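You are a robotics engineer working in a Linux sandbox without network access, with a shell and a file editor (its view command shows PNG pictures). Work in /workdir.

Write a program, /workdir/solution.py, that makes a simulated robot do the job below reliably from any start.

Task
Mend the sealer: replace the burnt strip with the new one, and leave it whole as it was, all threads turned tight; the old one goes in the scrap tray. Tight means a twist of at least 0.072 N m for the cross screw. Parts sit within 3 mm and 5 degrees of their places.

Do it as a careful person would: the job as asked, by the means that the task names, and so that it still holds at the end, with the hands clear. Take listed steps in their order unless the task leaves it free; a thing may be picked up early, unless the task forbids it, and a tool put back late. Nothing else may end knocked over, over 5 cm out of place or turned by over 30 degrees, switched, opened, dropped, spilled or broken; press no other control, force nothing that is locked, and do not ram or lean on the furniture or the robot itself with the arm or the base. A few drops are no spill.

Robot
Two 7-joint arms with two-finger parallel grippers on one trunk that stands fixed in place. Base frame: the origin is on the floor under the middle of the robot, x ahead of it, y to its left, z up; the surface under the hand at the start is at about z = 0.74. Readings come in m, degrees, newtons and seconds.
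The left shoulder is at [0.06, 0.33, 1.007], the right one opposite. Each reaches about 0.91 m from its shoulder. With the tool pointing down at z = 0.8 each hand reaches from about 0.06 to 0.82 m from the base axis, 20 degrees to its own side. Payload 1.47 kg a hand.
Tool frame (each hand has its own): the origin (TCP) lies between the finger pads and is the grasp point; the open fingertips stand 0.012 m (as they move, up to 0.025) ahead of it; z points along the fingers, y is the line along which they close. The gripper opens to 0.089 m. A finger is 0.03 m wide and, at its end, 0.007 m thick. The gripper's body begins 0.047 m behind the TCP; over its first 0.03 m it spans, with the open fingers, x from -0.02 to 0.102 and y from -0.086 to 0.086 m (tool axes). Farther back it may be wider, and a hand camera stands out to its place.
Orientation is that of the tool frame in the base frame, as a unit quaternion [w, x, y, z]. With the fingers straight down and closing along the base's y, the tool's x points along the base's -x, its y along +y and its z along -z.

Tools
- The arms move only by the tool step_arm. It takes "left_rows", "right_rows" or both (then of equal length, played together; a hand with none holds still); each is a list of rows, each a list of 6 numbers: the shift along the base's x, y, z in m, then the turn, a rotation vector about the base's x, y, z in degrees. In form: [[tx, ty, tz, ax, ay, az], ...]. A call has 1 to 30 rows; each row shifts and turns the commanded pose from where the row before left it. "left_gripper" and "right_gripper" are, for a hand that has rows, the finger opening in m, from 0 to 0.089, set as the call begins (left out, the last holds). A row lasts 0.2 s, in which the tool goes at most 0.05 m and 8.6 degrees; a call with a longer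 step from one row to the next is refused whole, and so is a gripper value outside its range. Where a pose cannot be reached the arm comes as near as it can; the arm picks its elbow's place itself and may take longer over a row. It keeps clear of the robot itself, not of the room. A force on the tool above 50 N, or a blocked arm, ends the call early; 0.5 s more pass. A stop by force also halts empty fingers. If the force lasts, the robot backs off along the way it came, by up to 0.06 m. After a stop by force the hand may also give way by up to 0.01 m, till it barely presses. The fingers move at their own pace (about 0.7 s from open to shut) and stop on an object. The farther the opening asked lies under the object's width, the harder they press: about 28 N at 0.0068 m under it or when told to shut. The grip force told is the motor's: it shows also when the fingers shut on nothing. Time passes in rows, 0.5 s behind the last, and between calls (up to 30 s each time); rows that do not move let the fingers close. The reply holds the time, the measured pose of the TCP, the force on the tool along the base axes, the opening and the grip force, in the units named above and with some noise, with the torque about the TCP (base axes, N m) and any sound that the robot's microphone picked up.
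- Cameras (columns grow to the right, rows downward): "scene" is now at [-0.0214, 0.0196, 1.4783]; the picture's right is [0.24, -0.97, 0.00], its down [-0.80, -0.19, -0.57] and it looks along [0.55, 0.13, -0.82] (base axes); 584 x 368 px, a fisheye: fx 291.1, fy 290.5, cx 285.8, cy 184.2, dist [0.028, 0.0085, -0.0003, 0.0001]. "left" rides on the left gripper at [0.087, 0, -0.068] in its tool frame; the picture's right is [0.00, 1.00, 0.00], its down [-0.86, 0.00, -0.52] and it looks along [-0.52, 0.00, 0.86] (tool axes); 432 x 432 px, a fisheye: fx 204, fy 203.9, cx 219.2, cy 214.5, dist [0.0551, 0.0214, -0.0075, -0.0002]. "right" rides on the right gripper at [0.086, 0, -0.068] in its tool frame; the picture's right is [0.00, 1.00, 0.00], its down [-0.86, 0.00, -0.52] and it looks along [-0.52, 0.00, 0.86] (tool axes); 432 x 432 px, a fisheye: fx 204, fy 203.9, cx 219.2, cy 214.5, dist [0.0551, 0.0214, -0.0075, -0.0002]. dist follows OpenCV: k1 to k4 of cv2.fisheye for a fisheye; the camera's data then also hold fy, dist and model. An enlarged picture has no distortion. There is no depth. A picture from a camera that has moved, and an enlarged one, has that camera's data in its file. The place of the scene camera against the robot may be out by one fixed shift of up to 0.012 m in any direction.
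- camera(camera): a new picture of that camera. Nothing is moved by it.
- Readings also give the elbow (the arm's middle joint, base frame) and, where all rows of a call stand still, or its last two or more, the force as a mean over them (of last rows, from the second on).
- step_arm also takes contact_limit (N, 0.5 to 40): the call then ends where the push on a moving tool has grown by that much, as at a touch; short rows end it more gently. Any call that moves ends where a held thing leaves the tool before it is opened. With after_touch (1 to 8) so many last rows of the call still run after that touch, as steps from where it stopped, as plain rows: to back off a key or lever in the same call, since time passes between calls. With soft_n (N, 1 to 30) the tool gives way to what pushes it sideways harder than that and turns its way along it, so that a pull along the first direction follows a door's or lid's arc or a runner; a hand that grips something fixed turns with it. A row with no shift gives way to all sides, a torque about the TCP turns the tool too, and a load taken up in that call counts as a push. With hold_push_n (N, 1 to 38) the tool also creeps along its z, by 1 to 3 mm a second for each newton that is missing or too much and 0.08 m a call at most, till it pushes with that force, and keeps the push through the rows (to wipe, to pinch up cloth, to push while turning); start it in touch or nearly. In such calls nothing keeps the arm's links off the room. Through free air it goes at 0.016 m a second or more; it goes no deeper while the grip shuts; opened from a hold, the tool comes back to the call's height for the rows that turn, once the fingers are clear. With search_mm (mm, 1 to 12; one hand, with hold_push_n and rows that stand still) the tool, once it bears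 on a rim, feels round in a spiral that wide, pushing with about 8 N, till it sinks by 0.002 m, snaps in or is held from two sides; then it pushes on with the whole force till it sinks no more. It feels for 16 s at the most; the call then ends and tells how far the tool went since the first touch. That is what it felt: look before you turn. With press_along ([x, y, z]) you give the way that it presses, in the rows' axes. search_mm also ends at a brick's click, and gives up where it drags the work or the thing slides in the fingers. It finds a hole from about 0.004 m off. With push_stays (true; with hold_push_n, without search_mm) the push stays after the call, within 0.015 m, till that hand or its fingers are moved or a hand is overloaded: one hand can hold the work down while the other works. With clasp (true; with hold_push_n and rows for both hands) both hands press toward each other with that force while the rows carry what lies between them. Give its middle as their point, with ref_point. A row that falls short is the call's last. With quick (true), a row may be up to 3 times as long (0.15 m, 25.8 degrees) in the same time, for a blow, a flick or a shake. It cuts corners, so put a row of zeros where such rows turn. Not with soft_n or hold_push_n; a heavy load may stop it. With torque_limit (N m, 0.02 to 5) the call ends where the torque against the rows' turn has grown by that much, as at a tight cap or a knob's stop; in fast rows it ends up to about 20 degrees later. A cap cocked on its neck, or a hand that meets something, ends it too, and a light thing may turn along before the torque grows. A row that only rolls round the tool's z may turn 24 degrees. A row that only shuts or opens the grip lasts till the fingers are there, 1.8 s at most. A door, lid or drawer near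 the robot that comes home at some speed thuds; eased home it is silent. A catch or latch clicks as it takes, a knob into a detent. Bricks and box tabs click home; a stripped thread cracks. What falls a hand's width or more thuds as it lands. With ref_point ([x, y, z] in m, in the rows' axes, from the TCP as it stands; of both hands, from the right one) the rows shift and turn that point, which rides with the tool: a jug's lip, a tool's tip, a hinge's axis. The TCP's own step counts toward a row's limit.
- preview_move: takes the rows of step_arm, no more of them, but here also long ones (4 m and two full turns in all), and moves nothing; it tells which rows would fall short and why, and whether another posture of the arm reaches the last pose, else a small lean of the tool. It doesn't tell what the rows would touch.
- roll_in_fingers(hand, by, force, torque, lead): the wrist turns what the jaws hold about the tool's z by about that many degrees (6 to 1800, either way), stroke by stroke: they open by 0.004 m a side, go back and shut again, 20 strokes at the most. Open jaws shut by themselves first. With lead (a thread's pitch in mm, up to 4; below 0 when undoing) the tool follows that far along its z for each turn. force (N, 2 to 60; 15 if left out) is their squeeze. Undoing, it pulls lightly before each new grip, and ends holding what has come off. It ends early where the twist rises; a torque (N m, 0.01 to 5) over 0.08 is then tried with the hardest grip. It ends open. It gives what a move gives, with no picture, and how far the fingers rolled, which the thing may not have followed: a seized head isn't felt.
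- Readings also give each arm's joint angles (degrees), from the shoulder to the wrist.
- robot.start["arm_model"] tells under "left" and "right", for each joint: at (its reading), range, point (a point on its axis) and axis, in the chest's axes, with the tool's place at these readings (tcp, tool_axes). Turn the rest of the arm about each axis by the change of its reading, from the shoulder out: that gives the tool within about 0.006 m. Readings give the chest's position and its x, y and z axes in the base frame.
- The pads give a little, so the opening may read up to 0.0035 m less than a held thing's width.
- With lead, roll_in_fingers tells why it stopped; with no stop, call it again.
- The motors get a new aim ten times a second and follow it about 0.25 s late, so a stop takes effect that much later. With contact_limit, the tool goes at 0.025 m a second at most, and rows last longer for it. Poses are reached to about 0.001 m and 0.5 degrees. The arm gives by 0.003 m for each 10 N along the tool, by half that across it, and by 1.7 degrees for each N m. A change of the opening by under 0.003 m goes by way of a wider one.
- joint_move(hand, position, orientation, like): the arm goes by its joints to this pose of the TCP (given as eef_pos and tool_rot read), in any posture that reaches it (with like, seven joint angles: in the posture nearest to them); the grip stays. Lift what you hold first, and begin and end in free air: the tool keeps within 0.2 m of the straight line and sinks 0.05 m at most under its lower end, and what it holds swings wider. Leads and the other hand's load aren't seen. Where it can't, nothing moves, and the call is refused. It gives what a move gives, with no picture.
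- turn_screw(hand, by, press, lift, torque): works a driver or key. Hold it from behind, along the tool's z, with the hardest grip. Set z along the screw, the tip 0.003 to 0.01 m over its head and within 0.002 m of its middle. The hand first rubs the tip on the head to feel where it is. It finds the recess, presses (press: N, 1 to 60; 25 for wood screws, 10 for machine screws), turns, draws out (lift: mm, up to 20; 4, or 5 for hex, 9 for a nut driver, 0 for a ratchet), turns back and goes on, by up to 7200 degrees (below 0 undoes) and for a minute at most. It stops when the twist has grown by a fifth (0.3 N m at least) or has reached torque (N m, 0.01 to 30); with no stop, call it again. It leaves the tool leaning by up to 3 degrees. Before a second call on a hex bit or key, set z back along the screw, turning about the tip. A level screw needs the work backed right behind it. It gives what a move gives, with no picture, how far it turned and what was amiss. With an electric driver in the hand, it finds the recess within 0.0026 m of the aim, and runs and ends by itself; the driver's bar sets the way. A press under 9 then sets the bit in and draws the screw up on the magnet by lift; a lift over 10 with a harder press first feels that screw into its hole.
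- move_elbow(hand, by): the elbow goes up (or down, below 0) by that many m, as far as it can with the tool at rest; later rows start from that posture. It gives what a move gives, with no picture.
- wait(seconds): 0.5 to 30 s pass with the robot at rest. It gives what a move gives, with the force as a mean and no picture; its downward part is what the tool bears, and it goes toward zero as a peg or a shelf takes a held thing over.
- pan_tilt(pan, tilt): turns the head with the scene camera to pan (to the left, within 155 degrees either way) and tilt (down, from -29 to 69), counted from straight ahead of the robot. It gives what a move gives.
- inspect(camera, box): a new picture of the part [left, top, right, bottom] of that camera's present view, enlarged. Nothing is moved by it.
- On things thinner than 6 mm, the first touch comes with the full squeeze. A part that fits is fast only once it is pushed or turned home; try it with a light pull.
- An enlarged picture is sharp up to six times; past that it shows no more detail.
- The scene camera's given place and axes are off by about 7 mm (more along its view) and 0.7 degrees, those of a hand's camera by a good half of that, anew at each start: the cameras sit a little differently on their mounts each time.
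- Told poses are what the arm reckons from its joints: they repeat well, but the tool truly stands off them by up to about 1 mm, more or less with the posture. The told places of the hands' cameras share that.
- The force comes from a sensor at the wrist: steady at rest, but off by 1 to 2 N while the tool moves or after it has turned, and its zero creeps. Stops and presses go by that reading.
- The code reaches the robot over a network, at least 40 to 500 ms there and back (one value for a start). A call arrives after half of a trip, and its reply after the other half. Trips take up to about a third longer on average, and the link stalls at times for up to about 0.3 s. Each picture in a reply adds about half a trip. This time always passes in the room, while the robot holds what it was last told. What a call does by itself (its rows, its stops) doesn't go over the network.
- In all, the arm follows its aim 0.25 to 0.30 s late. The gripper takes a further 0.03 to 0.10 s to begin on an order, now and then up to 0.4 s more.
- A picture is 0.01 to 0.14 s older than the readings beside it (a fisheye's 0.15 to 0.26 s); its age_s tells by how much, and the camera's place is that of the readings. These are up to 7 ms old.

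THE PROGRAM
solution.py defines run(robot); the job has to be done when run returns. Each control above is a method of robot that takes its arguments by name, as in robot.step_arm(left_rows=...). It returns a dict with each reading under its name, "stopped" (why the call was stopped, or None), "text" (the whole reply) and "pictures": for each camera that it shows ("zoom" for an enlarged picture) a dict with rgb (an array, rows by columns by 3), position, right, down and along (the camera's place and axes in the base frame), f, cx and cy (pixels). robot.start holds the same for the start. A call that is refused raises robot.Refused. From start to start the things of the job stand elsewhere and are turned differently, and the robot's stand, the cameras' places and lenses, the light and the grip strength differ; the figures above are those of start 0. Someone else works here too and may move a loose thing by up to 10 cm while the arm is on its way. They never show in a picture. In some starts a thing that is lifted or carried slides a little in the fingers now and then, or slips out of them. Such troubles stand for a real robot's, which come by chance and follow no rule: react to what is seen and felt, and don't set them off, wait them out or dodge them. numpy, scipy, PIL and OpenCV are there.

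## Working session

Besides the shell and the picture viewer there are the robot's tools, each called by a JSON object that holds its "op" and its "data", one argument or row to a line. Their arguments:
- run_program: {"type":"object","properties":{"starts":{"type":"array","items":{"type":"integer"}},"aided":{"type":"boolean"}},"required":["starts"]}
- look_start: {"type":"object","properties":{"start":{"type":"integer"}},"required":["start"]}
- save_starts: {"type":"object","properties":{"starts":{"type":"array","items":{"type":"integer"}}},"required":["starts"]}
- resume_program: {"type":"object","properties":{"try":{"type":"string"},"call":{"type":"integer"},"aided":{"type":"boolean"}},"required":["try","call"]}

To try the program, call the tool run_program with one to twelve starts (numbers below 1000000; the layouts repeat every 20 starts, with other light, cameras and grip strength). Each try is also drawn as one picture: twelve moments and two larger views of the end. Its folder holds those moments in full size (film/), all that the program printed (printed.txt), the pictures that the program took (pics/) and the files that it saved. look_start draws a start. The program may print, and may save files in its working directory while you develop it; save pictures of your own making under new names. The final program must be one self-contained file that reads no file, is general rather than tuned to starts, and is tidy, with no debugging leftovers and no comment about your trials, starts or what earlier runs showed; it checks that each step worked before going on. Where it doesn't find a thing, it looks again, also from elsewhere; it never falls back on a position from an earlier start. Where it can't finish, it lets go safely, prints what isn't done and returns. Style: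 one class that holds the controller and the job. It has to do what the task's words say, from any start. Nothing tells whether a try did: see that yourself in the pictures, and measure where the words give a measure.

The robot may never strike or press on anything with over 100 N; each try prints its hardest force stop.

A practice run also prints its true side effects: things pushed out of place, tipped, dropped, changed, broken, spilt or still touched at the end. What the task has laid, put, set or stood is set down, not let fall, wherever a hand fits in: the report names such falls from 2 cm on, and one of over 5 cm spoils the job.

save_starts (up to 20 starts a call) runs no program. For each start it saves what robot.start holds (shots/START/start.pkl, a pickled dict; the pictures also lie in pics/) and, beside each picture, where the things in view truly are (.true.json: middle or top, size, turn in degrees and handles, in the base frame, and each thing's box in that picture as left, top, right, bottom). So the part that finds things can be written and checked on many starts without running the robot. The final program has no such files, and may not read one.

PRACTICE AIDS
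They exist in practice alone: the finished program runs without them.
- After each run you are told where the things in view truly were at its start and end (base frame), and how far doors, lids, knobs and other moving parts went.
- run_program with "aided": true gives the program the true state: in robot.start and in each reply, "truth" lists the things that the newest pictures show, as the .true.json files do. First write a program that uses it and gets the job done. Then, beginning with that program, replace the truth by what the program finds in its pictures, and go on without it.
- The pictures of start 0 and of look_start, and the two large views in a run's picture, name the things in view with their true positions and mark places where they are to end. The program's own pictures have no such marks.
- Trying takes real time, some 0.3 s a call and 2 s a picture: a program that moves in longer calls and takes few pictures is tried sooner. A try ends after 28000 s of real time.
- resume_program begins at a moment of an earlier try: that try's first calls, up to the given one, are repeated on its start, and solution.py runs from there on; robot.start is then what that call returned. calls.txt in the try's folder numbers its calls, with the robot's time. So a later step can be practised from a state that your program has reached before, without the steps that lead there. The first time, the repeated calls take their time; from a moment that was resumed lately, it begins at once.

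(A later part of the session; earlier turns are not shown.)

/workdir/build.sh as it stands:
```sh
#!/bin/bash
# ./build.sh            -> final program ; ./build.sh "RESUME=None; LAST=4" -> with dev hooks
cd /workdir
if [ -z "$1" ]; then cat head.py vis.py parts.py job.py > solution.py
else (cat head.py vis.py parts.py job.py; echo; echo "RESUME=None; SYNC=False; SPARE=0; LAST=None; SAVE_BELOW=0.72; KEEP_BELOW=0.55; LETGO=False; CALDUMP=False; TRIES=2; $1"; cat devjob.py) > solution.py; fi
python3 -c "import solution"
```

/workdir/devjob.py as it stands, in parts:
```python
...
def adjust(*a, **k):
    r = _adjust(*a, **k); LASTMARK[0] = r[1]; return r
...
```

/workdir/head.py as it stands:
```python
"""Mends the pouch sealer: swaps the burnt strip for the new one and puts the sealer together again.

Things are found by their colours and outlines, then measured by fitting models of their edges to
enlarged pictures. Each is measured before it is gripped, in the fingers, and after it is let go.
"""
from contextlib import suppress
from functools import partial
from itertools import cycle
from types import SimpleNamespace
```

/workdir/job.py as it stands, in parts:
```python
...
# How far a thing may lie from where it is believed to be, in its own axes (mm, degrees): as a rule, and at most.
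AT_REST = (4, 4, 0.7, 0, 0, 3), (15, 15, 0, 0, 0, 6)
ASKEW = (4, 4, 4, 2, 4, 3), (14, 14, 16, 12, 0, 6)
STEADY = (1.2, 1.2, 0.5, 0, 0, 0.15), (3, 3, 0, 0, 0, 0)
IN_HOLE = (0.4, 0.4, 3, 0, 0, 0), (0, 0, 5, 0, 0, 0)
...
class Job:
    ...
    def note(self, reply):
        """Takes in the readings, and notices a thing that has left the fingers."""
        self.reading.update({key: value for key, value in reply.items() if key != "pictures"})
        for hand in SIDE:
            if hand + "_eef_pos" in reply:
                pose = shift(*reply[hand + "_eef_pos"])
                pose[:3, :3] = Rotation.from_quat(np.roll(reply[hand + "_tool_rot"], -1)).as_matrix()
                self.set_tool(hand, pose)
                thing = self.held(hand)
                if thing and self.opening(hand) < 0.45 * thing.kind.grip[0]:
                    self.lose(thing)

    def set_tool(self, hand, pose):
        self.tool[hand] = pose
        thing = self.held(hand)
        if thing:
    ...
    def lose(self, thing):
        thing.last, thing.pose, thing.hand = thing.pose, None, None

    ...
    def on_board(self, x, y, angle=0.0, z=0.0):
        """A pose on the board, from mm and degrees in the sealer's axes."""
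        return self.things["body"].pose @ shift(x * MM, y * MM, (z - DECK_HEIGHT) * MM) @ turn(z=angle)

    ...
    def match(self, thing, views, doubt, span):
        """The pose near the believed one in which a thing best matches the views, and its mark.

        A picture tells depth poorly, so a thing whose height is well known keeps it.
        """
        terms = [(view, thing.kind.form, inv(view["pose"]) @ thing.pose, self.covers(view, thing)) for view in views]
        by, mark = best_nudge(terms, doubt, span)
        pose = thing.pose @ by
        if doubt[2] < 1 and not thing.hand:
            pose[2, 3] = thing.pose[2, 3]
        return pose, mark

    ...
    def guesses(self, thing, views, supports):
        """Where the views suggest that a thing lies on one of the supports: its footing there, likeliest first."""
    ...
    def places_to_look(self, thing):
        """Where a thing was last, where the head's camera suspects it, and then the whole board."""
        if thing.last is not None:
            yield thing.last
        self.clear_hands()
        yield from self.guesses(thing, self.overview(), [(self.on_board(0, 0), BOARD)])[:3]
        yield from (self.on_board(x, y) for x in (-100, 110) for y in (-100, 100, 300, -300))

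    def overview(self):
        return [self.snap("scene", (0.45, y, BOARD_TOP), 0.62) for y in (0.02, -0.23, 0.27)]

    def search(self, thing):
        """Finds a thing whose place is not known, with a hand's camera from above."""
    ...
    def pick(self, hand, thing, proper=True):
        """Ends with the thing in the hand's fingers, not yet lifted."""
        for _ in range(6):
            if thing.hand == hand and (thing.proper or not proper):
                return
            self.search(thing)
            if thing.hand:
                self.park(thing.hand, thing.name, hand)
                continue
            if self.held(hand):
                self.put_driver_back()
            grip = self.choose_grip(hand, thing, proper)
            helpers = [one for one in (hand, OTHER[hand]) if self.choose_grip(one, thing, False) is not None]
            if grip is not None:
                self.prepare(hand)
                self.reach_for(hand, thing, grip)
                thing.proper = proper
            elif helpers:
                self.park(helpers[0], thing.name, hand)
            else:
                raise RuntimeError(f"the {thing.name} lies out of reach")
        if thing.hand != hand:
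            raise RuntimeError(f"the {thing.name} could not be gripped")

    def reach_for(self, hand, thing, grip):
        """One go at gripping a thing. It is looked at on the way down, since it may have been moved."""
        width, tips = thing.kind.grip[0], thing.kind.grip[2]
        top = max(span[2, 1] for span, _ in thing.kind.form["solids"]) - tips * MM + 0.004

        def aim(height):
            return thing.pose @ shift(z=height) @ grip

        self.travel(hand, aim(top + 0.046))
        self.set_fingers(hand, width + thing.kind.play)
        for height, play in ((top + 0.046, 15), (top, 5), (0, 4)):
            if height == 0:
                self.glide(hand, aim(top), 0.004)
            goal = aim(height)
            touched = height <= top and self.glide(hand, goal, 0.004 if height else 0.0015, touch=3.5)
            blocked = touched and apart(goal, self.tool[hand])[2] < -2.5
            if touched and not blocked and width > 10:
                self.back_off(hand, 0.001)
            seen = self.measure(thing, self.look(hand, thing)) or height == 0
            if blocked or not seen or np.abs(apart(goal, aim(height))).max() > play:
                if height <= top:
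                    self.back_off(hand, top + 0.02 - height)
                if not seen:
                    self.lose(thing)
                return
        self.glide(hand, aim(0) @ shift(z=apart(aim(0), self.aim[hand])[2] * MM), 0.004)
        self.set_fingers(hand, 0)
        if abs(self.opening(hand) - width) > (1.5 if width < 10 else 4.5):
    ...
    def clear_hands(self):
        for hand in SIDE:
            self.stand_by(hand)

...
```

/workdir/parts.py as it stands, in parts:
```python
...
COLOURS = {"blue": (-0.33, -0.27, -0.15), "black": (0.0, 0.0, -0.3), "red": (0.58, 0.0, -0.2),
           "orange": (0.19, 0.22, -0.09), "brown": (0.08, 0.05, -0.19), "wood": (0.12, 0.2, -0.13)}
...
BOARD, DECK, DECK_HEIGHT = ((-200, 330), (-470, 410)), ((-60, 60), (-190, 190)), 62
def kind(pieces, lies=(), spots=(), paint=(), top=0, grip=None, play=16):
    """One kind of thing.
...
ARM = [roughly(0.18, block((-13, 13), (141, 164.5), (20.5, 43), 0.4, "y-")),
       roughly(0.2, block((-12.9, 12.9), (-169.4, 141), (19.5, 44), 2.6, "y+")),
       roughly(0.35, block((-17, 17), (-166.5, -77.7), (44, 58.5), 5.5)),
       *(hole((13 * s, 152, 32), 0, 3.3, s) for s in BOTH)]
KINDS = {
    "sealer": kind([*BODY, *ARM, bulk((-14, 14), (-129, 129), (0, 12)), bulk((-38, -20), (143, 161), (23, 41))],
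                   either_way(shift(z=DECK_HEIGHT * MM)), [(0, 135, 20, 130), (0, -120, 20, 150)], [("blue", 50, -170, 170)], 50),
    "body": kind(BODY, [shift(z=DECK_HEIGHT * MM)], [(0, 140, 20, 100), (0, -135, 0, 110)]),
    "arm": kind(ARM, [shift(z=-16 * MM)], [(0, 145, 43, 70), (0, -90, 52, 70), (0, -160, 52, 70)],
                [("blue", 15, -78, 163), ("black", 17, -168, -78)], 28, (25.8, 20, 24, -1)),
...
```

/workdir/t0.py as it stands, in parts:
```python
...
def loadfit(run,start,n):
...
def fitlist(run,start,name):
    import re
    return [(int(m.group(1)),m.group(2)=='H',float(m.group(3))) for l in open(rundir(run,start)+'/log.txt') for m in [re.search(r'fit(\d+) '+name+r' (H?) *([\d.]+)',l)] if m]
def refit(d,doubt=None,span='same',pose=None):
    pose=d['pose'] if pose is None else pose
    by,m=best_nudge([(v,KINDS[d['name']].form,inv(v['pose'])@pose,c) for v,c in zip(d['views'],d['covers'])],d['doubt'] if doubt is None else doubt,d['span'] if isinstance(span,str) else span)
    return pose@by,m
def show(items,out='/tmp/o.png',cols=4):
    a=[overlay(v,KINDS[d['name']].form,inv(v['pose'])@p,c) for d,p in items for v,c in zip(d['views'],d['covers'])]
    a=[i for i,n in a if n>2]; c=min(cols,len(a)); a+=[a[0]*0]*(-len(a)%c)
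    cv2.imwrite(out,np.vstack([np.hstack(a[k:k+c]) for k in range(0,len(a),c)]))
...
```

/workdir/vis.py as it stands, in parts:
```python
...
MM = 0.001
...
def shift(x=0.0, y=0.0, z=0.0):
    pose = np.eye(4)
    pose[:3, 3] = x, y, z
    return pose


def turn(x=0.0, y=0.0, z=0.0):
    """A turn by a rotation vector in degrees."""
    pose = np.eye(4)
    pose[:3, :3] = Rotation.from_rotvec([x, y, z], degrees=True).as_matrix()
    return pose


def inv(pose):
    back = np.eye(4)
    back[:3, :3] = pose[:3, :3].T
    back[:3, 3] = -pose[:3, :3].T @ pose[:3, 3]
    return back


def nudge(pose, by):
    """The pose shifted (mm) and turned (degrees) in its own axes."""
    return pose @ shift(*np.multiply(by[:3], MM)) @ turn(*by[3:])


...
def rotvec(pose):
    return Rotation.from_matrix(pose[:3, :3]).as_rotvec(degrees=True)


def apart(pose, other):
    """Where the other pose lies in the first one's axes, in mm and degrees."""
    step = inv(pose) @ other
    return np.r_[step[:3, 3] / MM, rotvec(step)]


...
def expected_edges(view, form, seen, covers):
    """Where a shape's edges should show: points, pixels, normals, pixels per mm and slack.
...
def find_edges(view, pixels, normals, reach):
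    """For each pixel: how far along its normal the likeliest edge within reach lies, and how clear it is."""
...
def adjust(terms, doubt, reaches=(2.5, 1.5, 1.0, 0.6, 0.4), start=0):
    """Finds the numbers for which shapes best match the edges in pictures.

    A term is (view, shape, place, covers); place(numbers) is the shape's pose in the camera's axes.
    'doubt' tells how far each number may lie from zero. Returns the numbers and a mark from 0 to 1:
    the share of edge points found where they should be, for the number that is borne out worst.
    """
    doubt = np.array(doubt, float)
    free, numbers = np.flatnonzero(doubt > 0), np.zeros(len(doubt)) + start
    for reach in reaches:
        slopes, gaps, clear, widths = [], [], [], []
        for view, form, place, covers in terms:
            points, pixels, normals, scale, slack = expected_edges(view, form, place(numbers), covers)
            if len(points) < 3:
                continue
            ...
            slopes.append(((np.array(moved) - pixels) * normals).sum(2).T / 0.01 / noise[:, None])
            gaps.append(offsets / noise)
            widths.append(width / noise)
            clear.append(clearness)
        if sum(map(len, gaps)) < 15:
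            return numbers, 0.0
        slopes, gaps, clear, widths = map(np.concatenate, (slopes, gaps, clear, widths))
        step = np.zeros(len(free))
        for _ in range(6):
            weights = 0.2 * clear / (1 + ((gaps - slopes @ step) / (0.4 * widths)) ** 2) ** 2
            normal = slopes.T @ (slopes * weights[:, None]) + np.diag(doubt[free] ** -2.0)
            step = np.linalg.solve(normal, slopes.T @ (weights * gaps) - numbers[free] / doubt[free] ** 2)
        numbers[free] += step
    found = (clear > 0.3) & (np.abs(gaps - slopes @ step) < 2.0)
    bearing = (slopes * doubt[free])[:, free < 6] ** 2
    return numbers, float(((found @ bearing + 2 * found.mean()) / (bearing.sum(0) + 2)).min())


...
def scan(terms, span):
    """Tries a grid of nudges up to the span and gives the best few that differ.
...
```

```bash
cd /workdir && cat t0.py && cat fm.py && cat lg.py && ./lg.py 30 101 'fit|STEP|TROUBLE|SPOT|RELEASED|truth' | sed -n 55,110p | cut -c1-200
```

```text
import sys,time,pickle
from types import SimpleNamespace
from functools import partial
exec(open('/workdir/vis.py').read()+open('/workdir/parts.py').read())
src=open('/workdir/devjob.py').read(); exec(src[src.index('def overlay'):src.index('class DevJob')])
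np.set_printoptions(precision=2,suppress=True,linewidth=200)
import glob
import json,os
_IDX={}
def rundir(run,start): return glob.glob(f'/workdir/runs/{run:03d}_start{start}')[0] if glob.glob(f'/workdir/runs/{run:03d}_start{start}') else glob.glob(f'/workdir/runs/{run:03d}_start{start}*')[0]
def _key(l): return tuple(np.round(np.r_[l['position'],l['along'],l['f'],l['cx'],l.get('age_s',0)],4))
def loadpic(png):
    p=json.load(open(png[:-4]+'.json')); p['rgb']=cv2.imread(png)[:,:,::-1].copy(); return p
def loadfit(run,start,n):
    R=rundir(run,start)
    if R not in _IDX:
        fs=sorted(glob.glob(R+'/pics/*.json')); _IDX[R]=(fs,np.array([_key(json.load(open(f))) for f in fs]))
    d=pickle.load(open(f'{R}/fits/{n}.pkl','rb')); fs,K=_IDX[R]
    for v in d['views']:
        f=fs[np.abs((K-_key(v['lens']))*(1e3,1e3,1e3,1e3,1e3,1e3,.1,.1,100)).sum(1).argmin()]; v['file']=f[:-5]+'.png'
        v['image']=make_view(loadpic(v['file']))['image']
    d['covers']=[[(f,inv(v['pose'])@p,.0003) for f,p in v['hands']]+[(KINDS[k].form,inv(v['pose'])@p,-.0003) for k,p in d['things'].items() if k in KINDS] for v in d['views']]
    return d
def fitlist(run,start,name):
    import re
    return [(int(m.group(1)),m.group(2)=='H',float(m.group(3))) for l in open(rundir(run,start)+'/log.txt') for m in [re.search(r'fit(\d+) '+name+r' (H?) *([\d.]+)',l)] if m]
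def refit(d,doubt=None,span='same',pose=None):
    pose=d['pose'] if pose is None else pose
    by,m=best_nudge([(v,KINDS[d['name']].form,inv(v['pose'])@pose,c) for v,c in zip(d['views'],d['covers'])],d['doubt'] if doubt is None else doubt,d['span'] if isinstance(span,str) else span)
    return pose@by,m
def show(items,out='/tmp/o.png',cols=4):
    a=[overlay(v,KINDS[d['name']].form,inv(v['pose'])@p,c) for d,p in items for v,c in zip(d['views'],d['covers'])]
    a=[i for i,n in a if n>2]; c=min(cols,len(a)); a+=[a[0]*0]*(-len(a)%c)
    cv2.imwrite(out,np.vstack([np.hstack(a[k:k+c]) for k in range(0,len(a),c)]))
def big(v,form,seen,covers,size=520,at=None,mm=50):
    W=v['image'].shape[0]; o=np.zeros(2); w=W
    if at is not None:
        p=apply(seen,np.multiply(at,MM)); c=project(v,p); w=v['lens']['f']*mm*MM/np.linalg.norm(p); o=c-w/2
    k=size/w
    im=cv2.warpAffine(np.ascontiguousarray(v['image'][:,:,::-1]).astype(np.uint8),np.array([[k,0,-o[0]*k],[0,k,-o[1]*k]]),(size,size),flags=cv2.INTER_CUBIC)
    pts,px,n,sc,sl=expected_edges(v,form,seen,covers)
    if len(pts):
        off,cl=find_edges(v,px,n,np.maximum(np.maximum(0.4,3*sl)*sc,1.9))
        for u,f,c,s in zip(px,off,cl,sc*sl):
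            cv2.circle(im,tuple(int(round(x*4)) for x in (u-o)*k),5,(0,255,0) if c>.3 and abs(f)<2*np.hypot(.4,s) else (255,0,255),-1,cv2.LINE_AA,2)
    return im
def closeups(items,at,mm,cols=3,size=500):
    ims=[]
    for d in items:
        form=KINDS[d['name']].form; pose=refit(d,span=None,pose=d['result'])[0]
        def merit(vc):
            p=apply(inv(vc[0]['pose'])@pose,np.multiply(at,MM)); return vc[0]['lens']['f']/np.linalg.norm(p)*inside(vc[0],project(vc[0],p))*(p[2]>0)
        v,c=max(zip(d['views'],d['covers']),key=merit); ims.append(big(v,form,inv(v['pose'])@pose,c,size,at,mm))
    c=min(cols,len(ims)); ims+=[ims[0]*0]*(-len(ims)%c)
    cv2.imwrite('/tmp/o.png',np.vstack([np.hstack(ims[k:k+c]) for k in range(0,len(ims),c)]))

def callpics(run,start):
    R=rundir(run,start); fs=sorted((f for f in glob.glob(R+'/pics/*.png') if not os.path.basename(f).startswith('000')),key=lambda f:int(os.path.basename(f).split('_')[0]))
    cs=[int(l.split()[0]) for l in open(R+'/calls.txt') if l.split()[-1] in ('camera','inspect')]
    return dict(zip(cs[::-1],fs[::-1]))
#!/usr/bin/env python3
# fm.py RUN START fit... : stack fit overlays -> /tmp/o.png
import sys,glob,cv2,numpy as np
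d=glob.glob(f'/workdir/runs/{int(sys.argv[1]):03d}_start{sys.argv[2]}*/')[0]
a=[]
for i in sys.argv[3:]:
    im=cv2.imread(f'{d}fits/{i}.jpg'); cv2.putText(im,i,(3,16),0,.6,(0,0,255),2)
    a+=[im[:,k:k+400] for k in range(0,im.shape[1],400)]
c=min(4,len(a)); a+=[a[0]*0]*(-len(a)%c)
cv2.imwrite('/tmp/o.png',np.vstack([np.hstack(a[k:k+c]) for k in range(0,len(a),c)]))
#!/usr/bin/env python3
# lg.py RUN START [pattern] [from] [to] : view log
import sys,glob,re
f=glob.glob(f'/workdir/runs/{int(sys.argv[1]):03d}_start{sys.argv[2]}*/log.txt')[0]
pat=sys.argv[3] if len(sys.argv)>3 else ''
a=int(sys.argv[4]) if len(sys.argv)>4 else 0; b=int(sys.argv[5]) if len(sys.argv)>5 else 10**9
for l in open(f):
    m=re.match(r'\s*(\d+) ',l); n=int(m.group(1)) if m else a
    if a<=n<=b and re.search(pat,l): print(re.sub(r'(?<=\d)\.(?=[ \]])','',re.sub(r'\[ ','[',re.sub(r' +',' ',l.strip()))).replace('-0 ','0 ').replace(' ]',']')[:260])
90 116 fit48 new strip 0.09 moved [-2.22 22.52 0 0 0 0.35] at [124.72 -305.02 -62 0 0 -179.65]
91 116 fit49 new strip 0.08 moved [0.31 -0.76 0 0 0 0.29] at [122.19 -281.74 -54 0 0 -179.71]
92 116 fit50 new strip 0.10 moved [-1.86 -0.8 0 0 0 1.39] at [-67.64 22.8 -62 0 0 -178.61]
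93 116 fit51 new strip 0.07 moved [-2.32 12.52 0 0 0 -0.15] at [-67.18 9.48 -54 0 0 179.85]
94 116 fit52 new strip 0.31 moved [2.95 15.76 0 0 0 0.25] at [119.55 -379.26 -62 0 0 -179.75]
95 116 fit53 new strip 0.31 moved [5.85 8.4 0 0 0 0.26] at [116.65 -371.9 -54 0 0 -179.74]
95 116 SPOT new strip right False
95 116 truth new strip [-130 270 -49] yaw -90.0 tilt 0 z [-53 -45]
99 130 fit54 new strip 0.59 moved [0.44 -1.89 0 0 0 -0.01] at [-131.44 272.89 -62 0 0 179.99]
102 130 fit55 new strip 0.53 moved [0.15 -0.19 0 0 0 0.06] at [-131.59 273.08 -62 0 0 -179.95]
103 130 fit56 new strip 0.76 moved [-0.38 1.98 0 0 0 0.01] at [-130.62 269.02 -54 0 0 -179.99]
106 130 fit57 new strip 0.75 moved [0.08 0.67 0 0 0 0.1] at [-130.7 268.34 -54 0 0 -179.9]
106 130 SPOT new strip left [-130.7 268.34 -54 0 0 -179.9]
106 130 truth new strip [-130 270 -49] yaw -90.0 tilt 0 z [-53 -45]
106 130 STEP 1 pull the hinge pin real 250
109 140 fit58 pin 0.81 moved [0.41 -0.41 0 0 0 0.64] at [-20.91 151.59 32 0 0 -89.36]
111 143 fit59 pin 0.85 moved [-0.15 -0.6 0 0 0 -0.36] at [-21.52 151.73 32 0 0 -89.72]
114 147 fit60 pin 0.74 moved [0.55 0.86 0 0 0 -1.4] at [-20.66 151.19 32 0 0 -91.12]
121 159 fit61 pin H 0.87 moved [-0.26 0.38 -0.09 -0.17 0 0.63] at [-19.15 274.75 -8.68 -0.01 0.24 -89.34]
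124 162 fit62 pin H 0.97 moved [0.04 -0.18 0.12 -0.03 0 -0.01] at [-20.1 274.89 -43.55 0.36 -0.11 -89.85]
130 170 fit63 pin 0.90 moved [3.9 0.44 0 0 0 -0.57] at [-19.56 271.1 -53 0 0 -90.57]
130 170 RELEASED pin [3.9 0.44 0 0 0 -0.57]
130 170 truth hinge pin [-5 271 -52] yaw -91.0 tilt 90 z [-64 -40]
130 170 STEP 2 lift off the arm real 302
137 176 fit64 arm 0.89 moved [-0.46 -1.37 0 0 0 0.05] at [-0.46 -1.37 0 0 0 0.05]
141 179 fit65 arm 0.93 moved [0.25 -0.08 0 0 0 -0.01] at [-0.21 -1.44 0 0 0 0.04]
145 187 fit66 arm 0.90 moved [-0.32 -0.2 0 0 0 -0.1] at [-0.53 -1.65 0 0 0 -0.06]
153 197 fit67 arm H 0.98 moved [-0.03 0.78 0.72 -0.38 0.02 0.02] at [-105.41 -10.04 -31.89 -0.15 -0.03 -0.15]
157 200 fit68 arm H 0.97 moved [0.07 -0.37 -0.92 -0.5 0.13 -0.11] at [-105.87 -11.02 -68.26 -0.36 0.12 0]
165 208 fit69 arm 0.29 moved [-0.62 4.45 0 0 0 0.13] at [-105.58 -5.55 -78 0 0 0.13]
165 208 RELEASED arm None
165 208 truth sealer arm [-105 -11 -40] yaw -90.0 tilt 0 z [-61 -18]
165 208 TROUBLE the arm is not where it was let go
169 215 fit70 arm 1.00 moved [-1.8 1.58 0 0 0 0.08] at [-106.77 -8.42 -78 0 0 0.08]
173 215 fit71 arm 0.61 moved [1 -0.29 0 0 0 0.16] at [-105.77 -8.71 -78 0 0 0.24]
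175 215 fit72 arm 0.99 moved [-0.82 1.89 0 0 0 0.17] at [-105.32 -10.11 -78 0 0 0.17]
179 215 fit73 arm 0.93 moved [-0.09 -0.09 0 0 0 0.05] at [-105.42 -10.2 -78 0 0 0.22]
179 215 SPOT arm left [-105.42 -10.2 -78 0 0 0.22]
179 215 truth sealer arm [-105 -11 -40] yaw -90.0 tilt 0 z [-61 -18]
185 223 fit74 arm 0.91 moved [-0.05 0.45 0 0 0 -0.06] at [-105.47 -9.75 -78 0 0 0.16]
189 226 fit75 arm 0.24 moved [-0.03 2.19 0 0 0 -0.01] at [-105.51 -7.56 -78 0 0 0.15]
192 231 fit76 arm 1.00 moved [-1.2 1.47 0 0 0 0.16] at [-106.17 -8.53 -78 0 0 0.16]
196 231 fit77 arm 0.95 moved [0.63 -1.5 0 0 0 0.08] at [-105.54 -10.03 -78 0 0 0.24]
196 231 SPOT arm left [-105.54 -10.03 -78 0 0 0.24]
196 231 truth sealer arm [-105 -11 -40] yaw -90.0 tilt 0 z [-61 -18]
202 234 fit78 arm 0.92 moved [0.06 0.23 0 0 0 -0.07] at [-105.48 -9.8 -78 0 0 0.17]
206 237 fit79 arm 0.29 moved [0.01 1.77 0 0 0 -0.04] at [-105.48 -8.03 -78 0 0 0.12]
209 242 fit80 arm 0.91 moved [-1.05 0.73 0 0 0 0.13] at [-106.02 -9.27 -78 0 0 0.13]
213 242 fit81 arm 0.65 moved [0.82 -0.4 0 0 0 0.18] at [-105.2 -9.67 -78 0 0 0.3]
215 242 fit82 arm 0.99 moved [-0.82 -0.85 0 0 0 0.18] at [-105.32 -10.35 -78 0 0 0.18]
219 242 fit83 arm 0.96 moved [0.04 0.18 0 0 0 0.01] at [-105.28 -10.16 -78 0 0 0.19]
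219 242 SPOT arm left [-105.28 -10.16 -78 0 0 0.19]
219 242 truth sealer arm [-105 -11 -40] yaw -90.0 tilt 0 z [-61 -18]
225 250 fit84 arm 0.92 moved [-0.41 0.31 0 0 0 -0.03] at [-105.69 -9.86 -78 0 0 0.16]
229 253 fit85 arm 0.23 moved [-0.1 -0.25 0 0 0 -0.02] at [-105.79 -10.11 -78 0 0 0.14]
232 258 fit86 arm 1.00 moved [-1.05 0.3 0 0 0 0.06] at [-106.02 -9.7 -78 0 0 0.06]
```

```bash
cd /workdir && cat > /tmp/a.py <<'E'
exec(open('t0.py').read())
it=[]
for n in (69,75,74):
    d=loadfit(30,101,n)
    for dz in (0,1,2):
        p,m=refit(d,pose=d['result']@shift(z=dz*MM)); print(n,dz,round(m,2),apart(d['result'],p))
    p,m=refit(d,doubt=(4,4,3,1,1,3)); print(n,'free',round(m,2),apart(d['result'],p))
    it.append((d,d['result']))
show(it[:2])
E
python3 /tmp/a.py
```

```text
69 0 0.35 [ 0.    0.37 -0.7   0.    0.   -0.  ]
69 1 0.98 [-0.17 -4.44  1.29  0.    0.   -0.01]
69 2 0.97 [-0.18 -4.73  1.5   0.    0.   -0.01]
69 free 0.98 [ 0.08 -3.68 -0.16  0.48 -0.16  0.04]
75 0 0.24 [-0.   -0.02  0.33  0.    0.    0.  ]
75 1 0.24 [-0.02 -0.8   0.64  0.    0.    0.01]
75 2 0.97 [-0.03 -2.9   1.37  0.    0.    0.02]
75 free 0.99 [ 0.43 -2.49  0.69  0.18 -0.6   0.03]
74 0 0.91 [0.   0.   0.46 0.   0.   0.  ]
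74 1 0.92 [ 0.   -0.02  0.54  0.    0.    0.  ]
74 2 0.95 [ 0.   -0.07  0.6   0.    0.    0.  ]
74 free 0.95 [ 0.32 -0.11  0.03  0.24 -0.39  0.01]
```

View /tmp/o.png

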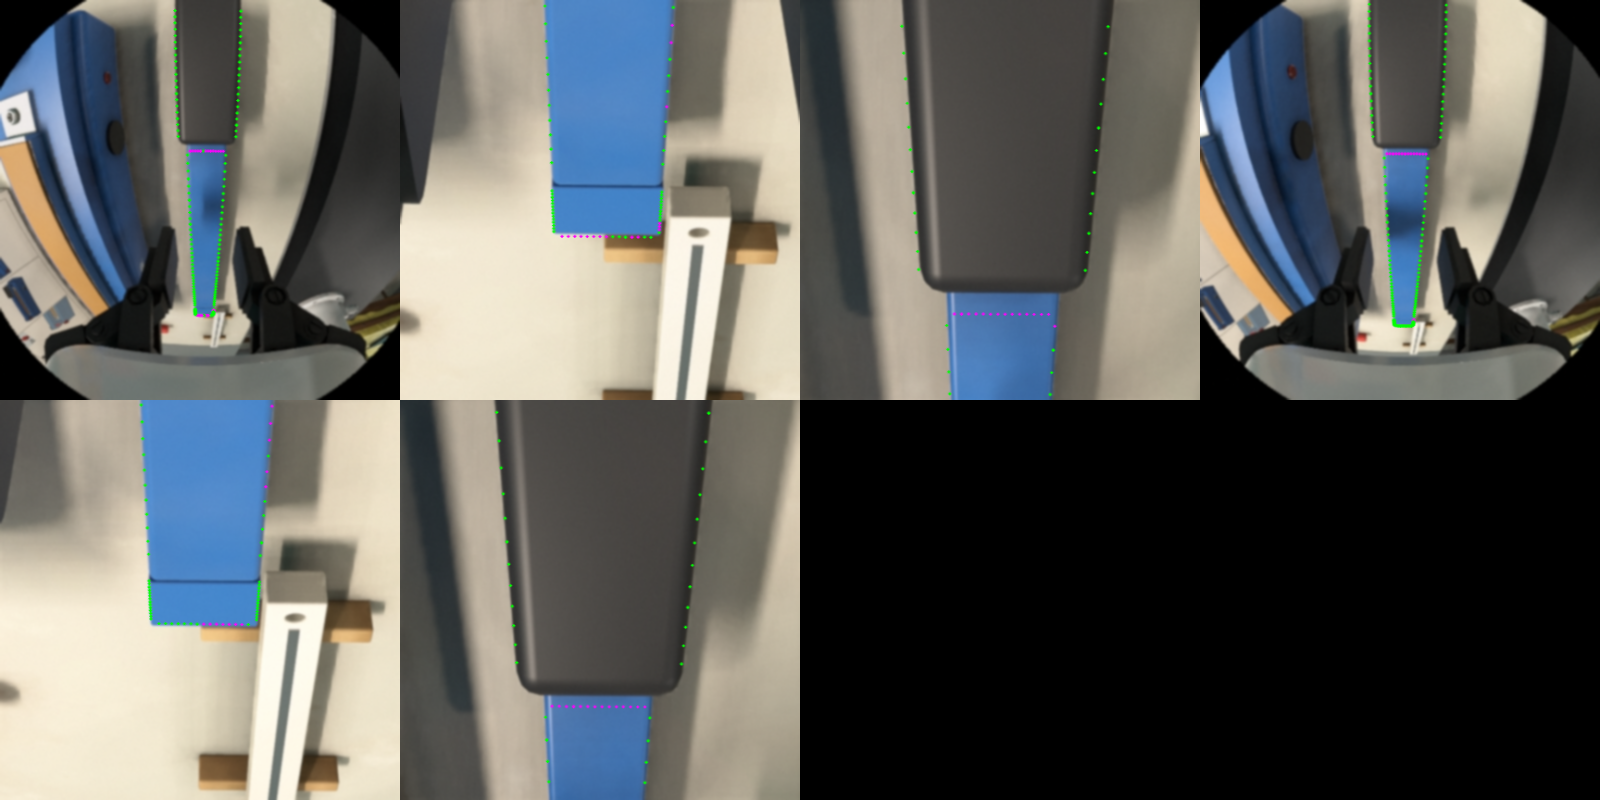

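```bash
cd /workdir && cat > /tmp/a.py <<'E'
exec(open('t0.py').read())
for n in (69,75,79,85):
    d=loadfit(30,101,n); form=KINDS['arm'].form
    terms=[(v,form,inv(v['pose'])@d['pose'],c) for v,c in zip(d['views'],d['covers'])]
    print(n,refit(d,span=None)[1])
    for by in scan(terms,np.array(d['span'],float)):
        p,m=refit(d,span=None,pose=nudge(d['pose'],by)); print('  ',by,round(m,2),apart(d['pose'],p))
    for y in (-3,-2,-1,0,1,2,3):
        p,m=refit(d,span=None,pose=nudge(d['pose'],(0,y,0,0,0,0))); print('  y',y,round(m,2),apart(d['pose'],p))
E
python3 /tmp/a.py
```

```text
69 0.1689154992378759
   [-1.17  0.   -0.   -0.   -0.    0.  ] 0.17 [-0.7   0.21  0.32  0.    0.    0.14]
   [-1.17  3.51 -0.   -0.   -0.    0.  ] 0.29 [-0.62  3.85 -0.28  0.    0.    0.14]
   [-1.17 -3.51 -0.   -0.   -0.    0.  ] 0.14 [-0.6  -1.92  0.19  0.    0.    0.17]
  y -3 0.14 [-0.61 -1.95  0.14  0.    0.    0.16]
  y -2 0.16 [-0.7   0.11  0.33  0.    0.    0.14]
  y -1 0.17 [-0.7   0.18  0.31  0.    0.    0.14]
  y 0 0.17 [-0.7   0.2   0.3   0.    0.    0.14]
  y 1 0.17 [-0.7   0.23  0.3   0.    0.    0.14]
  y 2 0.17 [-0.7   0.23  0.3   0.    0.    0.14]
  y 3 0.29 [-0.62  3.76 -0.24  0.    0.    0.14]
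75 0.22964952708035086
   [ 0.  0. -0. -0. -0.  0.] 0.23 [-0.03 -0.45  0.4   0.    0.   -0.01]
   [ 0.    3.51 -0.   -0.   -0.    0.  ] 0.24 [-0.03  2.19  0.32  0.    0.   -0.01]
   [ 0.   -3.51 -0.   -0.   -0.    0.  ] 0.23 [-0.06 -3.04  0.86  0.    0.    0.  ]
  y -3 0.23 [-0.06 -3.01  0.86  0.    0.    0.  ]
  y -2 0.23 [-0.03 -0.46  0.4   0.    0.   -0.01]
  y -1 0.23 [-0.03 -0.46  0.4   0.    0.   -0.01]
  y 0 0.23 [-0.03 -0.45  0.4   0.    0.   -0.01]
  y 1 0.23 [-0.03 -0.44  0.39  0.    0.   -0.01]
  y 2 0.23 [-0.03 -0.44  0.38  0.    0.   -0.01]
  y 3 0.24 [-0.04  1.99  0.39  0.    0.   -0.01]
79 0.23064089118781464
   [ 0.  0. -0. -0. -0.  0.] 0.23 [ 0.   -0.34  0.14  0.    0.   -0.04]
   [ 0.    3.51 -0.   -0.   -0.    0.  ] 0.29 [ 0.01  1.77  0.13  0.    0.   -0.04]
   [ 0.   -3.51 -0.   -0.   -0.    0.  ] 0.23 [-0.02 -2.86  0.64  0.    0.   -0.04]
  y -3 0.23 [-0.   -0.37  0.16  0.    0.   -0.04]
  y -2 0.23 [-0.   -0.36  0.16  0.    0.   -0.04]
  y -1 0.23 [-0.   -0.35  0.15  0.    0.   -0.04]
  y 0 0.23 [ 0.   -0.34  0.14  0.    0.   -0.04]
  y 1 0.23 [-0.   -0.34  0.15  0.    0.   -0.04]
  y 2 0.23 [-0.   -0.34  0.15  0.    0.   -0.04]
  y 3 0.29 [ 0.01  1.89  0.1   0.    0.   -0.04]
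85 0.23261200077119604
   [ 0.  0. -0. -0. -0.  0.] 0.23 [-0.09 -0.21  0.12  0.    0.   -0.02]
   [ 0.    3.51 -0.   -0.   -0.    0.  ] 0.23 [-0.1   1.95  0.18  0.    0.   -0.02]
   [ 0.   -3.51 -0.   -0.   -0.    0.  ] 0.2 [-0.1  -2.79  0.4   0.    0.   -0.02]
  y -3 0.2 [-0.1  -2.79  0.4   0.    0.   -0.02]
  y -2 0.23 [-0.09 -0.21  0.13  0.    0.   -0.02]
  y -1 0.23 [-0.09 -0.22  0.13  0.    0.   -0.02]
  y 0 0.23 [-0.09 -0.21  0.12  0.    0.   -0.02]
  y 1 0.23 [-0.09 -0.19  0.11  0.    0.   -0.02]
  y 2 0.23 [-0.09 -0.2   0.11  0.    0.   -0.02]
  y 3 0.23 [-0.1   1.93  0.19  0.    0.   -0.02]
```

```bash
cd /workdir && cat > /tmp/a.py <<'E'
exec(open('t0.py').read())
d=loadfit(30,101,75)
p,m=refit(d,span=None); p2,m2=refit(d,span=None,pose=d['pose']@shift(z=2*MM)); print(m,m2,apart(d['pose'],p),apart(d['pose'],p2))
show([(d,p),(d,p2)],cols=3)
E
python3 /tmp/a.py
```

```text
0.22964952708035086 0.9781767257191427 [-0.03 -0.45  0.4   0.    0.   -0.01] [-0.06 -0.71  1.38  0.    0.    0.01]
```

View /tmp/o.png

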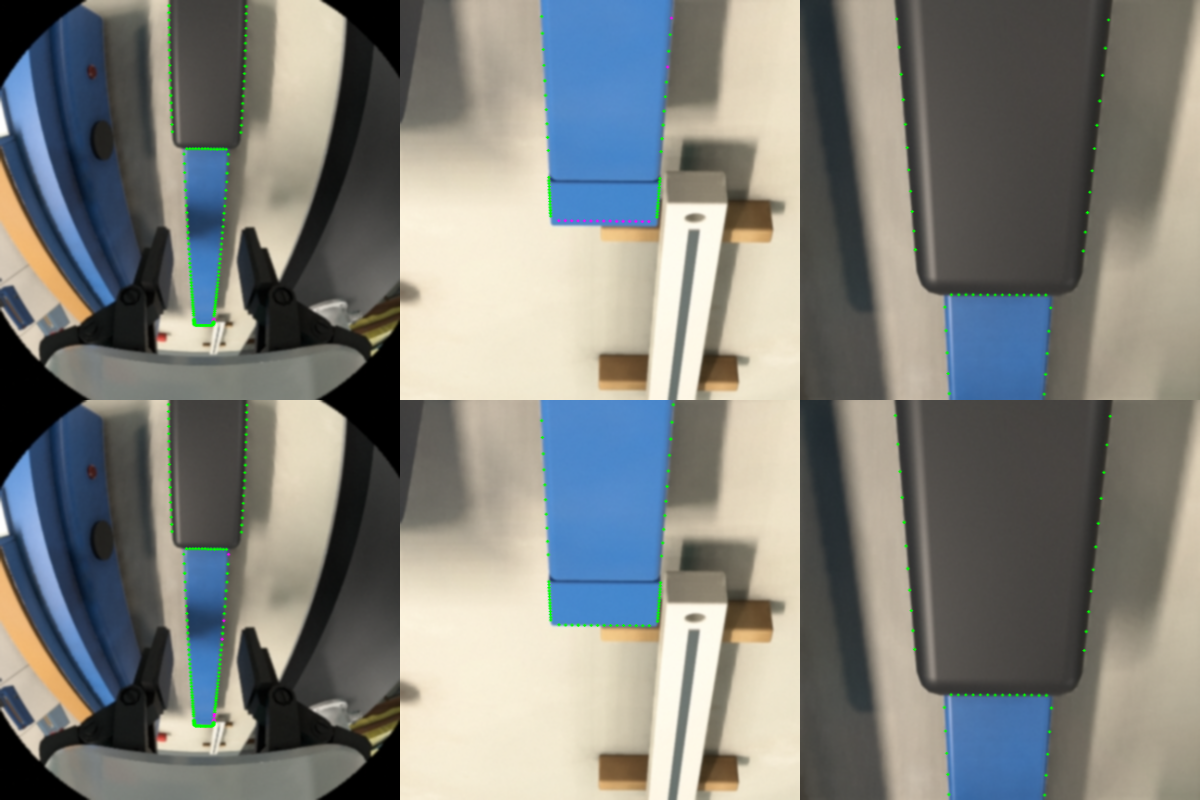

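```bash
cd /workdir && cat > /tmp/a.py <<'E'
exec(open('t0.py').read())
d=loadfit(30,101,75); form=KINDS['arm'].form
terms=[(v,form,partial(nudge,inv(v['pose'])@d['pose']),c) for v,c in zip(d['views'],d['covers'])]
R=(2.5,1.5,1,.6,.4)
for k in range(1,6): print(adjust(terms,d['doubt'],R[:k]))
for v,f,pl,c in terms:
    pts,px,n,sc,sl=expected_edges(v,form,pl(np.zeros(6)),c)
    if not len(pts): continue
    w=np.maximum(2.5*sc,4); off,cl=find_edges(v,px,n,w)
    k=pts[:,1]>0.163
    print(v['image'].shape,(off/sc)[k],cl[k],sc[k][:1])
E
python3 /tmp/a.py
```

```text
(array([-0.04, -0.68,  1.31,  0.  ,  0.  ,  0.03]), 0.8395077694884939)
(array([-0.05, -0.64,  1.28,  0.  ,  0.  ,  0.01]), 0.9667824068417064)
(array([-0.05, -0.59,  1.22,  0.  ,  0.  ,  0.01]), 0.9830874044327005)
(array([-0.04, -0.46,  0.46,  0.  ,  0.  , -0.  ]), 0.23266293543826644)
(array([-0.03, -0.45,  0.4 ,  0.  ,  0.  , -0.01]), 0.22964952708035086)
(432, 432, 3) [0.73 0.3  0.28 0.26 0.25 0.25 0.22 0.18 0.11 0.06 0.03 0.02 0.06 0.08 0.15] [0.96 0.97 0.98 0.98 0.98 0.98 0.98 0.98 0.99 0.99 0.99 0.99 0.99 0.99 0.98] [0.76]
(432, 432, 3) [1.19 1.19 1.18 1.19 1.21 1.22 1.24 1.25 1.08 1.08 1.08 1.08 1.09 1.1  1.12] [0.99 0.99 0.98 0.98 0.98 0.98 0.98 0.98 0.99 0.99 0.99 0.99 0.99 0.99 0.99] [5.53]
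(432, 432, 3) [] [] []
```

```bash
cd /workdir && cat >> /tmp/a.py <<'E'
print('---')
for nums in ([-0.05,-0.59,1.22,0,0,0.01],[-0.05,-0.64,1.28,0,0,0.01]):
  for v,f,pl,c in terms:
    pts,px,n,sc,sl=expected_edges(v,form,pl(np.array(nums)),c)
    if not len(pts): continue
    w=np.maximum(np.maximum(.6,3*sl)*sc,2.1); off,cl=find_edges(v,px,n,w)
    k=pts[:,1]>0.163
    print(len(pts),(off/sc)[k],cl[k],sc[k][:1])
E
python3 /tmp/a.py | sed -n '/---/,$p'
```

```text
---
163 [-0.44 -0.51 -0.55 -0.58 -0.58 -0.59 -0.6  -0.65 -0.72 -0.76 -0.79 -0.78 -0.76 -0.74 -0.72] [0.95 0.97 0.98 0.98 0.98 0.98 0.98 0.98 0.99 0.99 0.99 0.99 0.99 0.99 0.98] [0.77]
64 [0.26 0.27 0.27 0.27 0.28 0.28 0.29 0.3  0.16 0.16 0.16 0.16 0.17 0.17 0.18] [0.99 0.98 0.98 0.98 0.98 0.98 0.98 0.98 0.99 0.99 0.99 0.99 0.99 0.99 0.99] [5.58]
46 [] [] []
163 [-0.42 -0.52 -0.57 -0.6  -0.6  -0.6  -0.62 -0.68 -0.73 -0.8  -0.81 -0.81 -0.79 -0.76 -0.74] [0.95 0.97 0.98 0.98 0.98 0.98 0.98 0.98 0.99 0.99 0.99 0.99 0.99 0.99 0.98] [0.77]
64 [0.2  0.21 0.21 0.23 0.26 0.26 0.27 0.27 0.1  0.11 0.11 0.11 0.13 0.15 0.16] [0.99 0.98 0.98 0.98 0.98 0.98 0.98 0.98 0.99 0.99 0.99 0.99 0.99 0.99 0.99] [5.58]
46 [] [] []
```

```bash
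cd /workdir && cat t_search.py | head -40; ls runs | tail -30 | tr '\n' ' '; ./lg.py 30 101 'fit|STEP|pan|CAL' 0 50 | cut -c1-150 | head -12; ls runs/030_start101/pics | head -24 | tr '\n' ' '
```

```text
import sys,time
exec("from types import SimpleNamespace\n"+open('vis.py').read()+open('parts.py').read())
import pickle,json
np.set_printoptions(precision=2,suppress=True,linewidth=200)
OFF={'body':(0,0,0),'driver':(-.14,-.35,0),'new strip':(-.13,.27,0),'tray':(.078,-.335,0),'holder':(-.06,-.26,0)}
for n in (60,61,62,63,67,73,75,78):
    S=pickle.load(open(f'runs/017_start{n}/shots.pkl','rb'))['shots']
    T=json.load(open(f'shots/{n%20}/pics/000_scene.true.json'))['things']; c=[t for t in T if t['name']=='strip cover'][0]['centre']; B=shift(c[0],c[1],.814)
    for name,idx,cell in (('body',(0,3),4),('driver',(1,6,7),2),('new strip',(2,4,5),1.5),('tray',(1,6),4),('holder',(1,6,7),1.5)):
        K=KINDS[name]; out=[]
        for i in idx:
            v=make_view(S[i]['pic']); v['pose']=v['told']; t=time.time()
            cov=[] if name=='body' else [(KINDS[k]['form'] if 0 else KINDS[k].form,inv(v['pose'])@P,.008) for k,P in (('body',B),('arm',B),('leaflet',B@shift(.136,.17,-.062)@turn(y=25)))]
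            f=sightings(v,K.paint,.752+K.top*MM,cell,cov)
            out.append(' '.join(f"{s:.2f}({(x-c[0]-OFF[name][0])*1000:.0f},{(y-c[1]-OFF[name][1])*1000:.0f},{a:.0f})" for s,x,y,a in f[:3 if name=='holder' else 2])+f' {time.time()-t:.1f}s')
        print(n,name,' | '.join(out))
017_start78 018_start0 019_start0 020_start0 020_start21 021_start0 021_start21 021_start35 021_start47 022_start0 022_start35 022_start47 023_start0 024_start0 025_start0 026_start0 027_start0 028_start0 029_start100 029_start101 029_start102 029_start103 029_start107 029_start110 029_start113 029_start115 030_start100 030_start101 030_start110 030_start115 0 0 STEP 0 find the sealer real 0
5 11 pan_t r 0 [329.9 -500.2 1049.7] [0.1 -0.1 -90.2] F [-0.6, 0.5, 2.4] w 88.9 [56, -69, -47, 127, -46, 107, -72]
10 11 fit1 sealer 0.52 moved [31.86 1.2 -10.64 -0.78 0.25 -1.1] at [398.82 80.99 803.36 -0.79 0.24 0.31]
10 11 fit2 sealer 0.38 moved [-32.01 -1.14 -11.06 0.62 -0.3 -1.08] at [398.97 80.93 802.94 -0.46 -0.97 -179.66]
11 11 fit3 sealer 0.54 moved [31.58 -10.76 -10.57 -0.75 0.18 -1.09] at [398.83 81.02 803.43 -0.75 0.17 0.33]
11 11 fit4 sealer 0.41 moved [-28.56 13.01 -5.66 0.29 0.17 -0.87] at [395.88 78.7 808.34 0.28 -0.44 -179.45]
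20 25 fit5 body 0.31 moved [0.2 -1.91 0.53 0.02 -1.4 -0.02] at [399.04 79.12 814.53 0.03 -1.4 0.31]
20 25 fit6 body 0.38 moved [3.68 -0.31 4.61 -2.28 -0.52 -0.46] at [402.61 78.82 819.23 -2.24 -1.93 -0.18]
23 31 fit7 body 0.83 moved [1.74 -2.04 -0.84 0.16 0.06 -0.61] at [400.58 78.99 813.16 0.16 0.06 -0.28]
23 31 fit8 body 0.82 moved [-0.03 0.07 -0.27 0.08 0.01 -0.01] at [400.55 79.06 812.89 0.24 0.07 -0.29]
27 35 fit9 body 0.72 moved [2.8 -0.9 -0.38 0.34 0.1 -0.49] at [401.64 80.13 813.62 0.34 0.1 -0.16]
27 35 fit10 body 0.83 moved [-0.02 0.01 0.02 0.01 0.01 0.01] at [401.63 80.14 813.63 0.34 0.12 -0.15]
000_left.json 000_left.png 000_right.json 000_right.png 000_scene.json 000_scene.png 007_scene.json 007_scene.png 008_zoom.json 008_zoom.png 009_zoom.json 009_zoom.png 010_zoom.json 010_zoom.png 011_zoom.json 011_zoom.png 012_zoom.json 012_zoom.png 016_zoom.json 016_zoom.png 018_zoom.json 018_zoom.png 021_left.json 021_left.png 
```

```bash
cd /workdir && python3 - <<'E'
import re
def sub(f,a,b):
    s=open(f).read(); assert s.count(a)==1,(f,a,s.count(a)); open(f,'w').write(s.replace(a,b))
sub('vis.py',"""    the share of edge points found where they should be, for the number that is borne out worst.
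""","""    the share of edge points found where they should be, for the doubtful number that is borne out worst.
""")
sub('vis.py',"bearing = (slopes * doubt[free])[:, free < 6] ** 2","bearing = (slopes * doubt[free])[:, (free < 6) & (doubt[free] >= 1)] ** 2")
sub('parts.py','"arm": kind(ARM, [shift(z=-16 * MM)]','"arm": kind(ARM, [shift(z=-15 * MM)]')
sub('job.py',"AT_REST = (4, 4, 0.7, 0, 0, 3)","AT_REST = (4, 4, 0.7, 0.25, 0, 3)")
sub('job.py',"STEADY = (1.2, 1.2, 0.5, 0, 0, 0.15)","STEADY = (1.2, 1.2, 0.5, 0.12, 0, 0.15)")
sub('job.py',"""so a thing whose height is well known keeps it.""","""so a thing whose height is well known keeps it, and its tilt.""")
sub('job.py',"""            pose[2, 3] = thing.pose[2, 3]
""","""            pose[:3, :3] = (turn(z=rotvec(pose @ inv(thing.pose))[2]) @ thing.pose)[:3, :3]
            pose[2, 3] = thing.pose[2, 3]
""")
sub('job.py',"""        self.clear_hands()
        yield from self.guesses(thing, self.overview(), [(self.on_board(0, 0), BOARD)])[:3]
        yield from (self.on_board(x, y) for x in (-100, 110) for y in (-100, 100, 300, -300))
""","""        if any(colour in COLOURS for colour, *_ in thing.kind.paint):
            self.clear_hands()
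            yield from self.guesses(thing, self.overview(), [(self.on_board(0, 0), BOARD)])[:3]
        yield from (self.on_board(x, y) for x in (-100, 110) for y in (300, 100, -100, -300))
""")
sub('job.py',"""        for _ in range(6):
            if thing.hand == hand and""","""        for go in range(6):
            if thing.hand == hand and""")
sub('job.py',"self.reach_for(hand, thing, grip)\n","self.reach_for(hand, thing, grip, by_feel=go > 1)\n")
sub('job.py',"""    def reach_for(self, hand, thing, grip):
        \"\"\"One go at gripping a thing. It is looked at on the way down, since it may have been moved.\"\"\"
""","""    def reach_for(self, hand, thing, grip, by_feel):
        \"\"\"One go at gripping a thing. It is looked at on the way down, since it may have been moved.

        By feel, the hand goes on even if the close views show too little.
        \"\"\"
""")
sub('job.py',"or height == 0\n            if blocked","or height == 0 or (by_feel and height == top)\n            if blocked")
sub('job.py',"""            self.lose(thing)
            raise RuntimeError(f"the {thing.name} is not where it was let go")
""","""            self.lose(thing)
            self.search(thing)
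        if np.linalg.norm((thing.pose - pose)[:3, 3]) > 0.02:
            raise RuntimeError(f"the {thing.name} is not where it was let go")
""")
E
cat > /tmp/a.py <<'E'
exec(open('t0.py').read())
for st in (101,110):
  for n,h,m0 in fitlist(30,st,'arm')[:22]:
    if h or m0>.7: continue
    d=loadfit(30,st,n); p0=d['pose'] if abs(d['pose'][2,3]-.814)<.01 else shift(z=MM)@d['pose']
    p,m=refit(d,doubt=(4,4,.7,.25,0,3),pose=p0); print(st,n,m0,round(m,2),apart(p0,p))
E
python3 /tmp/a.py
```

```text
101 69 0.29 0.98 [-0.63  0.29 -0.39  0.24  0.    0.18]
101 71 0.61 0.85 [ 1.01 -1.62 -0.08  0.18  0.    0.16]
101 75 0.24 0.98 [-0.07 -0.41 -0.07  0.14 -0.    0.  ]
101 79 0.29 0.98 [-0.03 -0.35 -0.32  0.1   0.   -0.04]
101 81 0.65 0.65 [ 0.8  -0.4  -1.11  0.15 -0.    0.17]
101 85 0.23 0.99 [-0.12 -0.15 -0.35  0.12 -0.   -0.01]
110 41 0.61 0.85 [ 0.73 -2.91  1.17  0.23 -0.    0.3 ]
110 42 0.46 0.83 [ 0.11 -2.23  1.18  0.23 -0.   -0.01]
110 45 0.58 0.84 [ 0.24  0.02  0.16  0.2  -0.    0.03]
110 50 0.48 0.98 [ 0.34 -1.25  0.05  0.21 -0.    0.11]
110 52 0.67 0.67 [ 0.12  0.48 -1.14  0.33  0.    0.03]
110 54 0.67 0.67 [-0.06  0.4  -1.08  0.3   0.    0.04]
110 55 0.47 0.78 [ 0.48  0.13 -0.23 -0.03  0.    0.04]
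110 56 0.3 0.66 [-0.75 -3.53 -0.74 -0.13  0.   -0.39]
110 58 0.7 0.7 [ 0.47 -1.07 -6.21  4.11 -0.    0.19]
110 61 0.54 0.77 [ 0.49  0.11 -0.2  -0.04  0.    0.03]
110 62 0.54 0.75 [ 0.96 -0.21 -0.54  0.1   0.    0.15]
```

```bash
cd /workdir && nproc && free -g | head -2 && df -h /workdir | tail -1 && du -sh runs && ./build.sh "SAVE_BELOW=0.72; TRIES=3; SYNC=True; SPARE=1"
```

```text
2
               total        used        free      shared  buff/cache   available
Mem:               3           0           3           0           0           3
/dev/vda        252G  7.1G   75G   9% /
5.7G	runs
```

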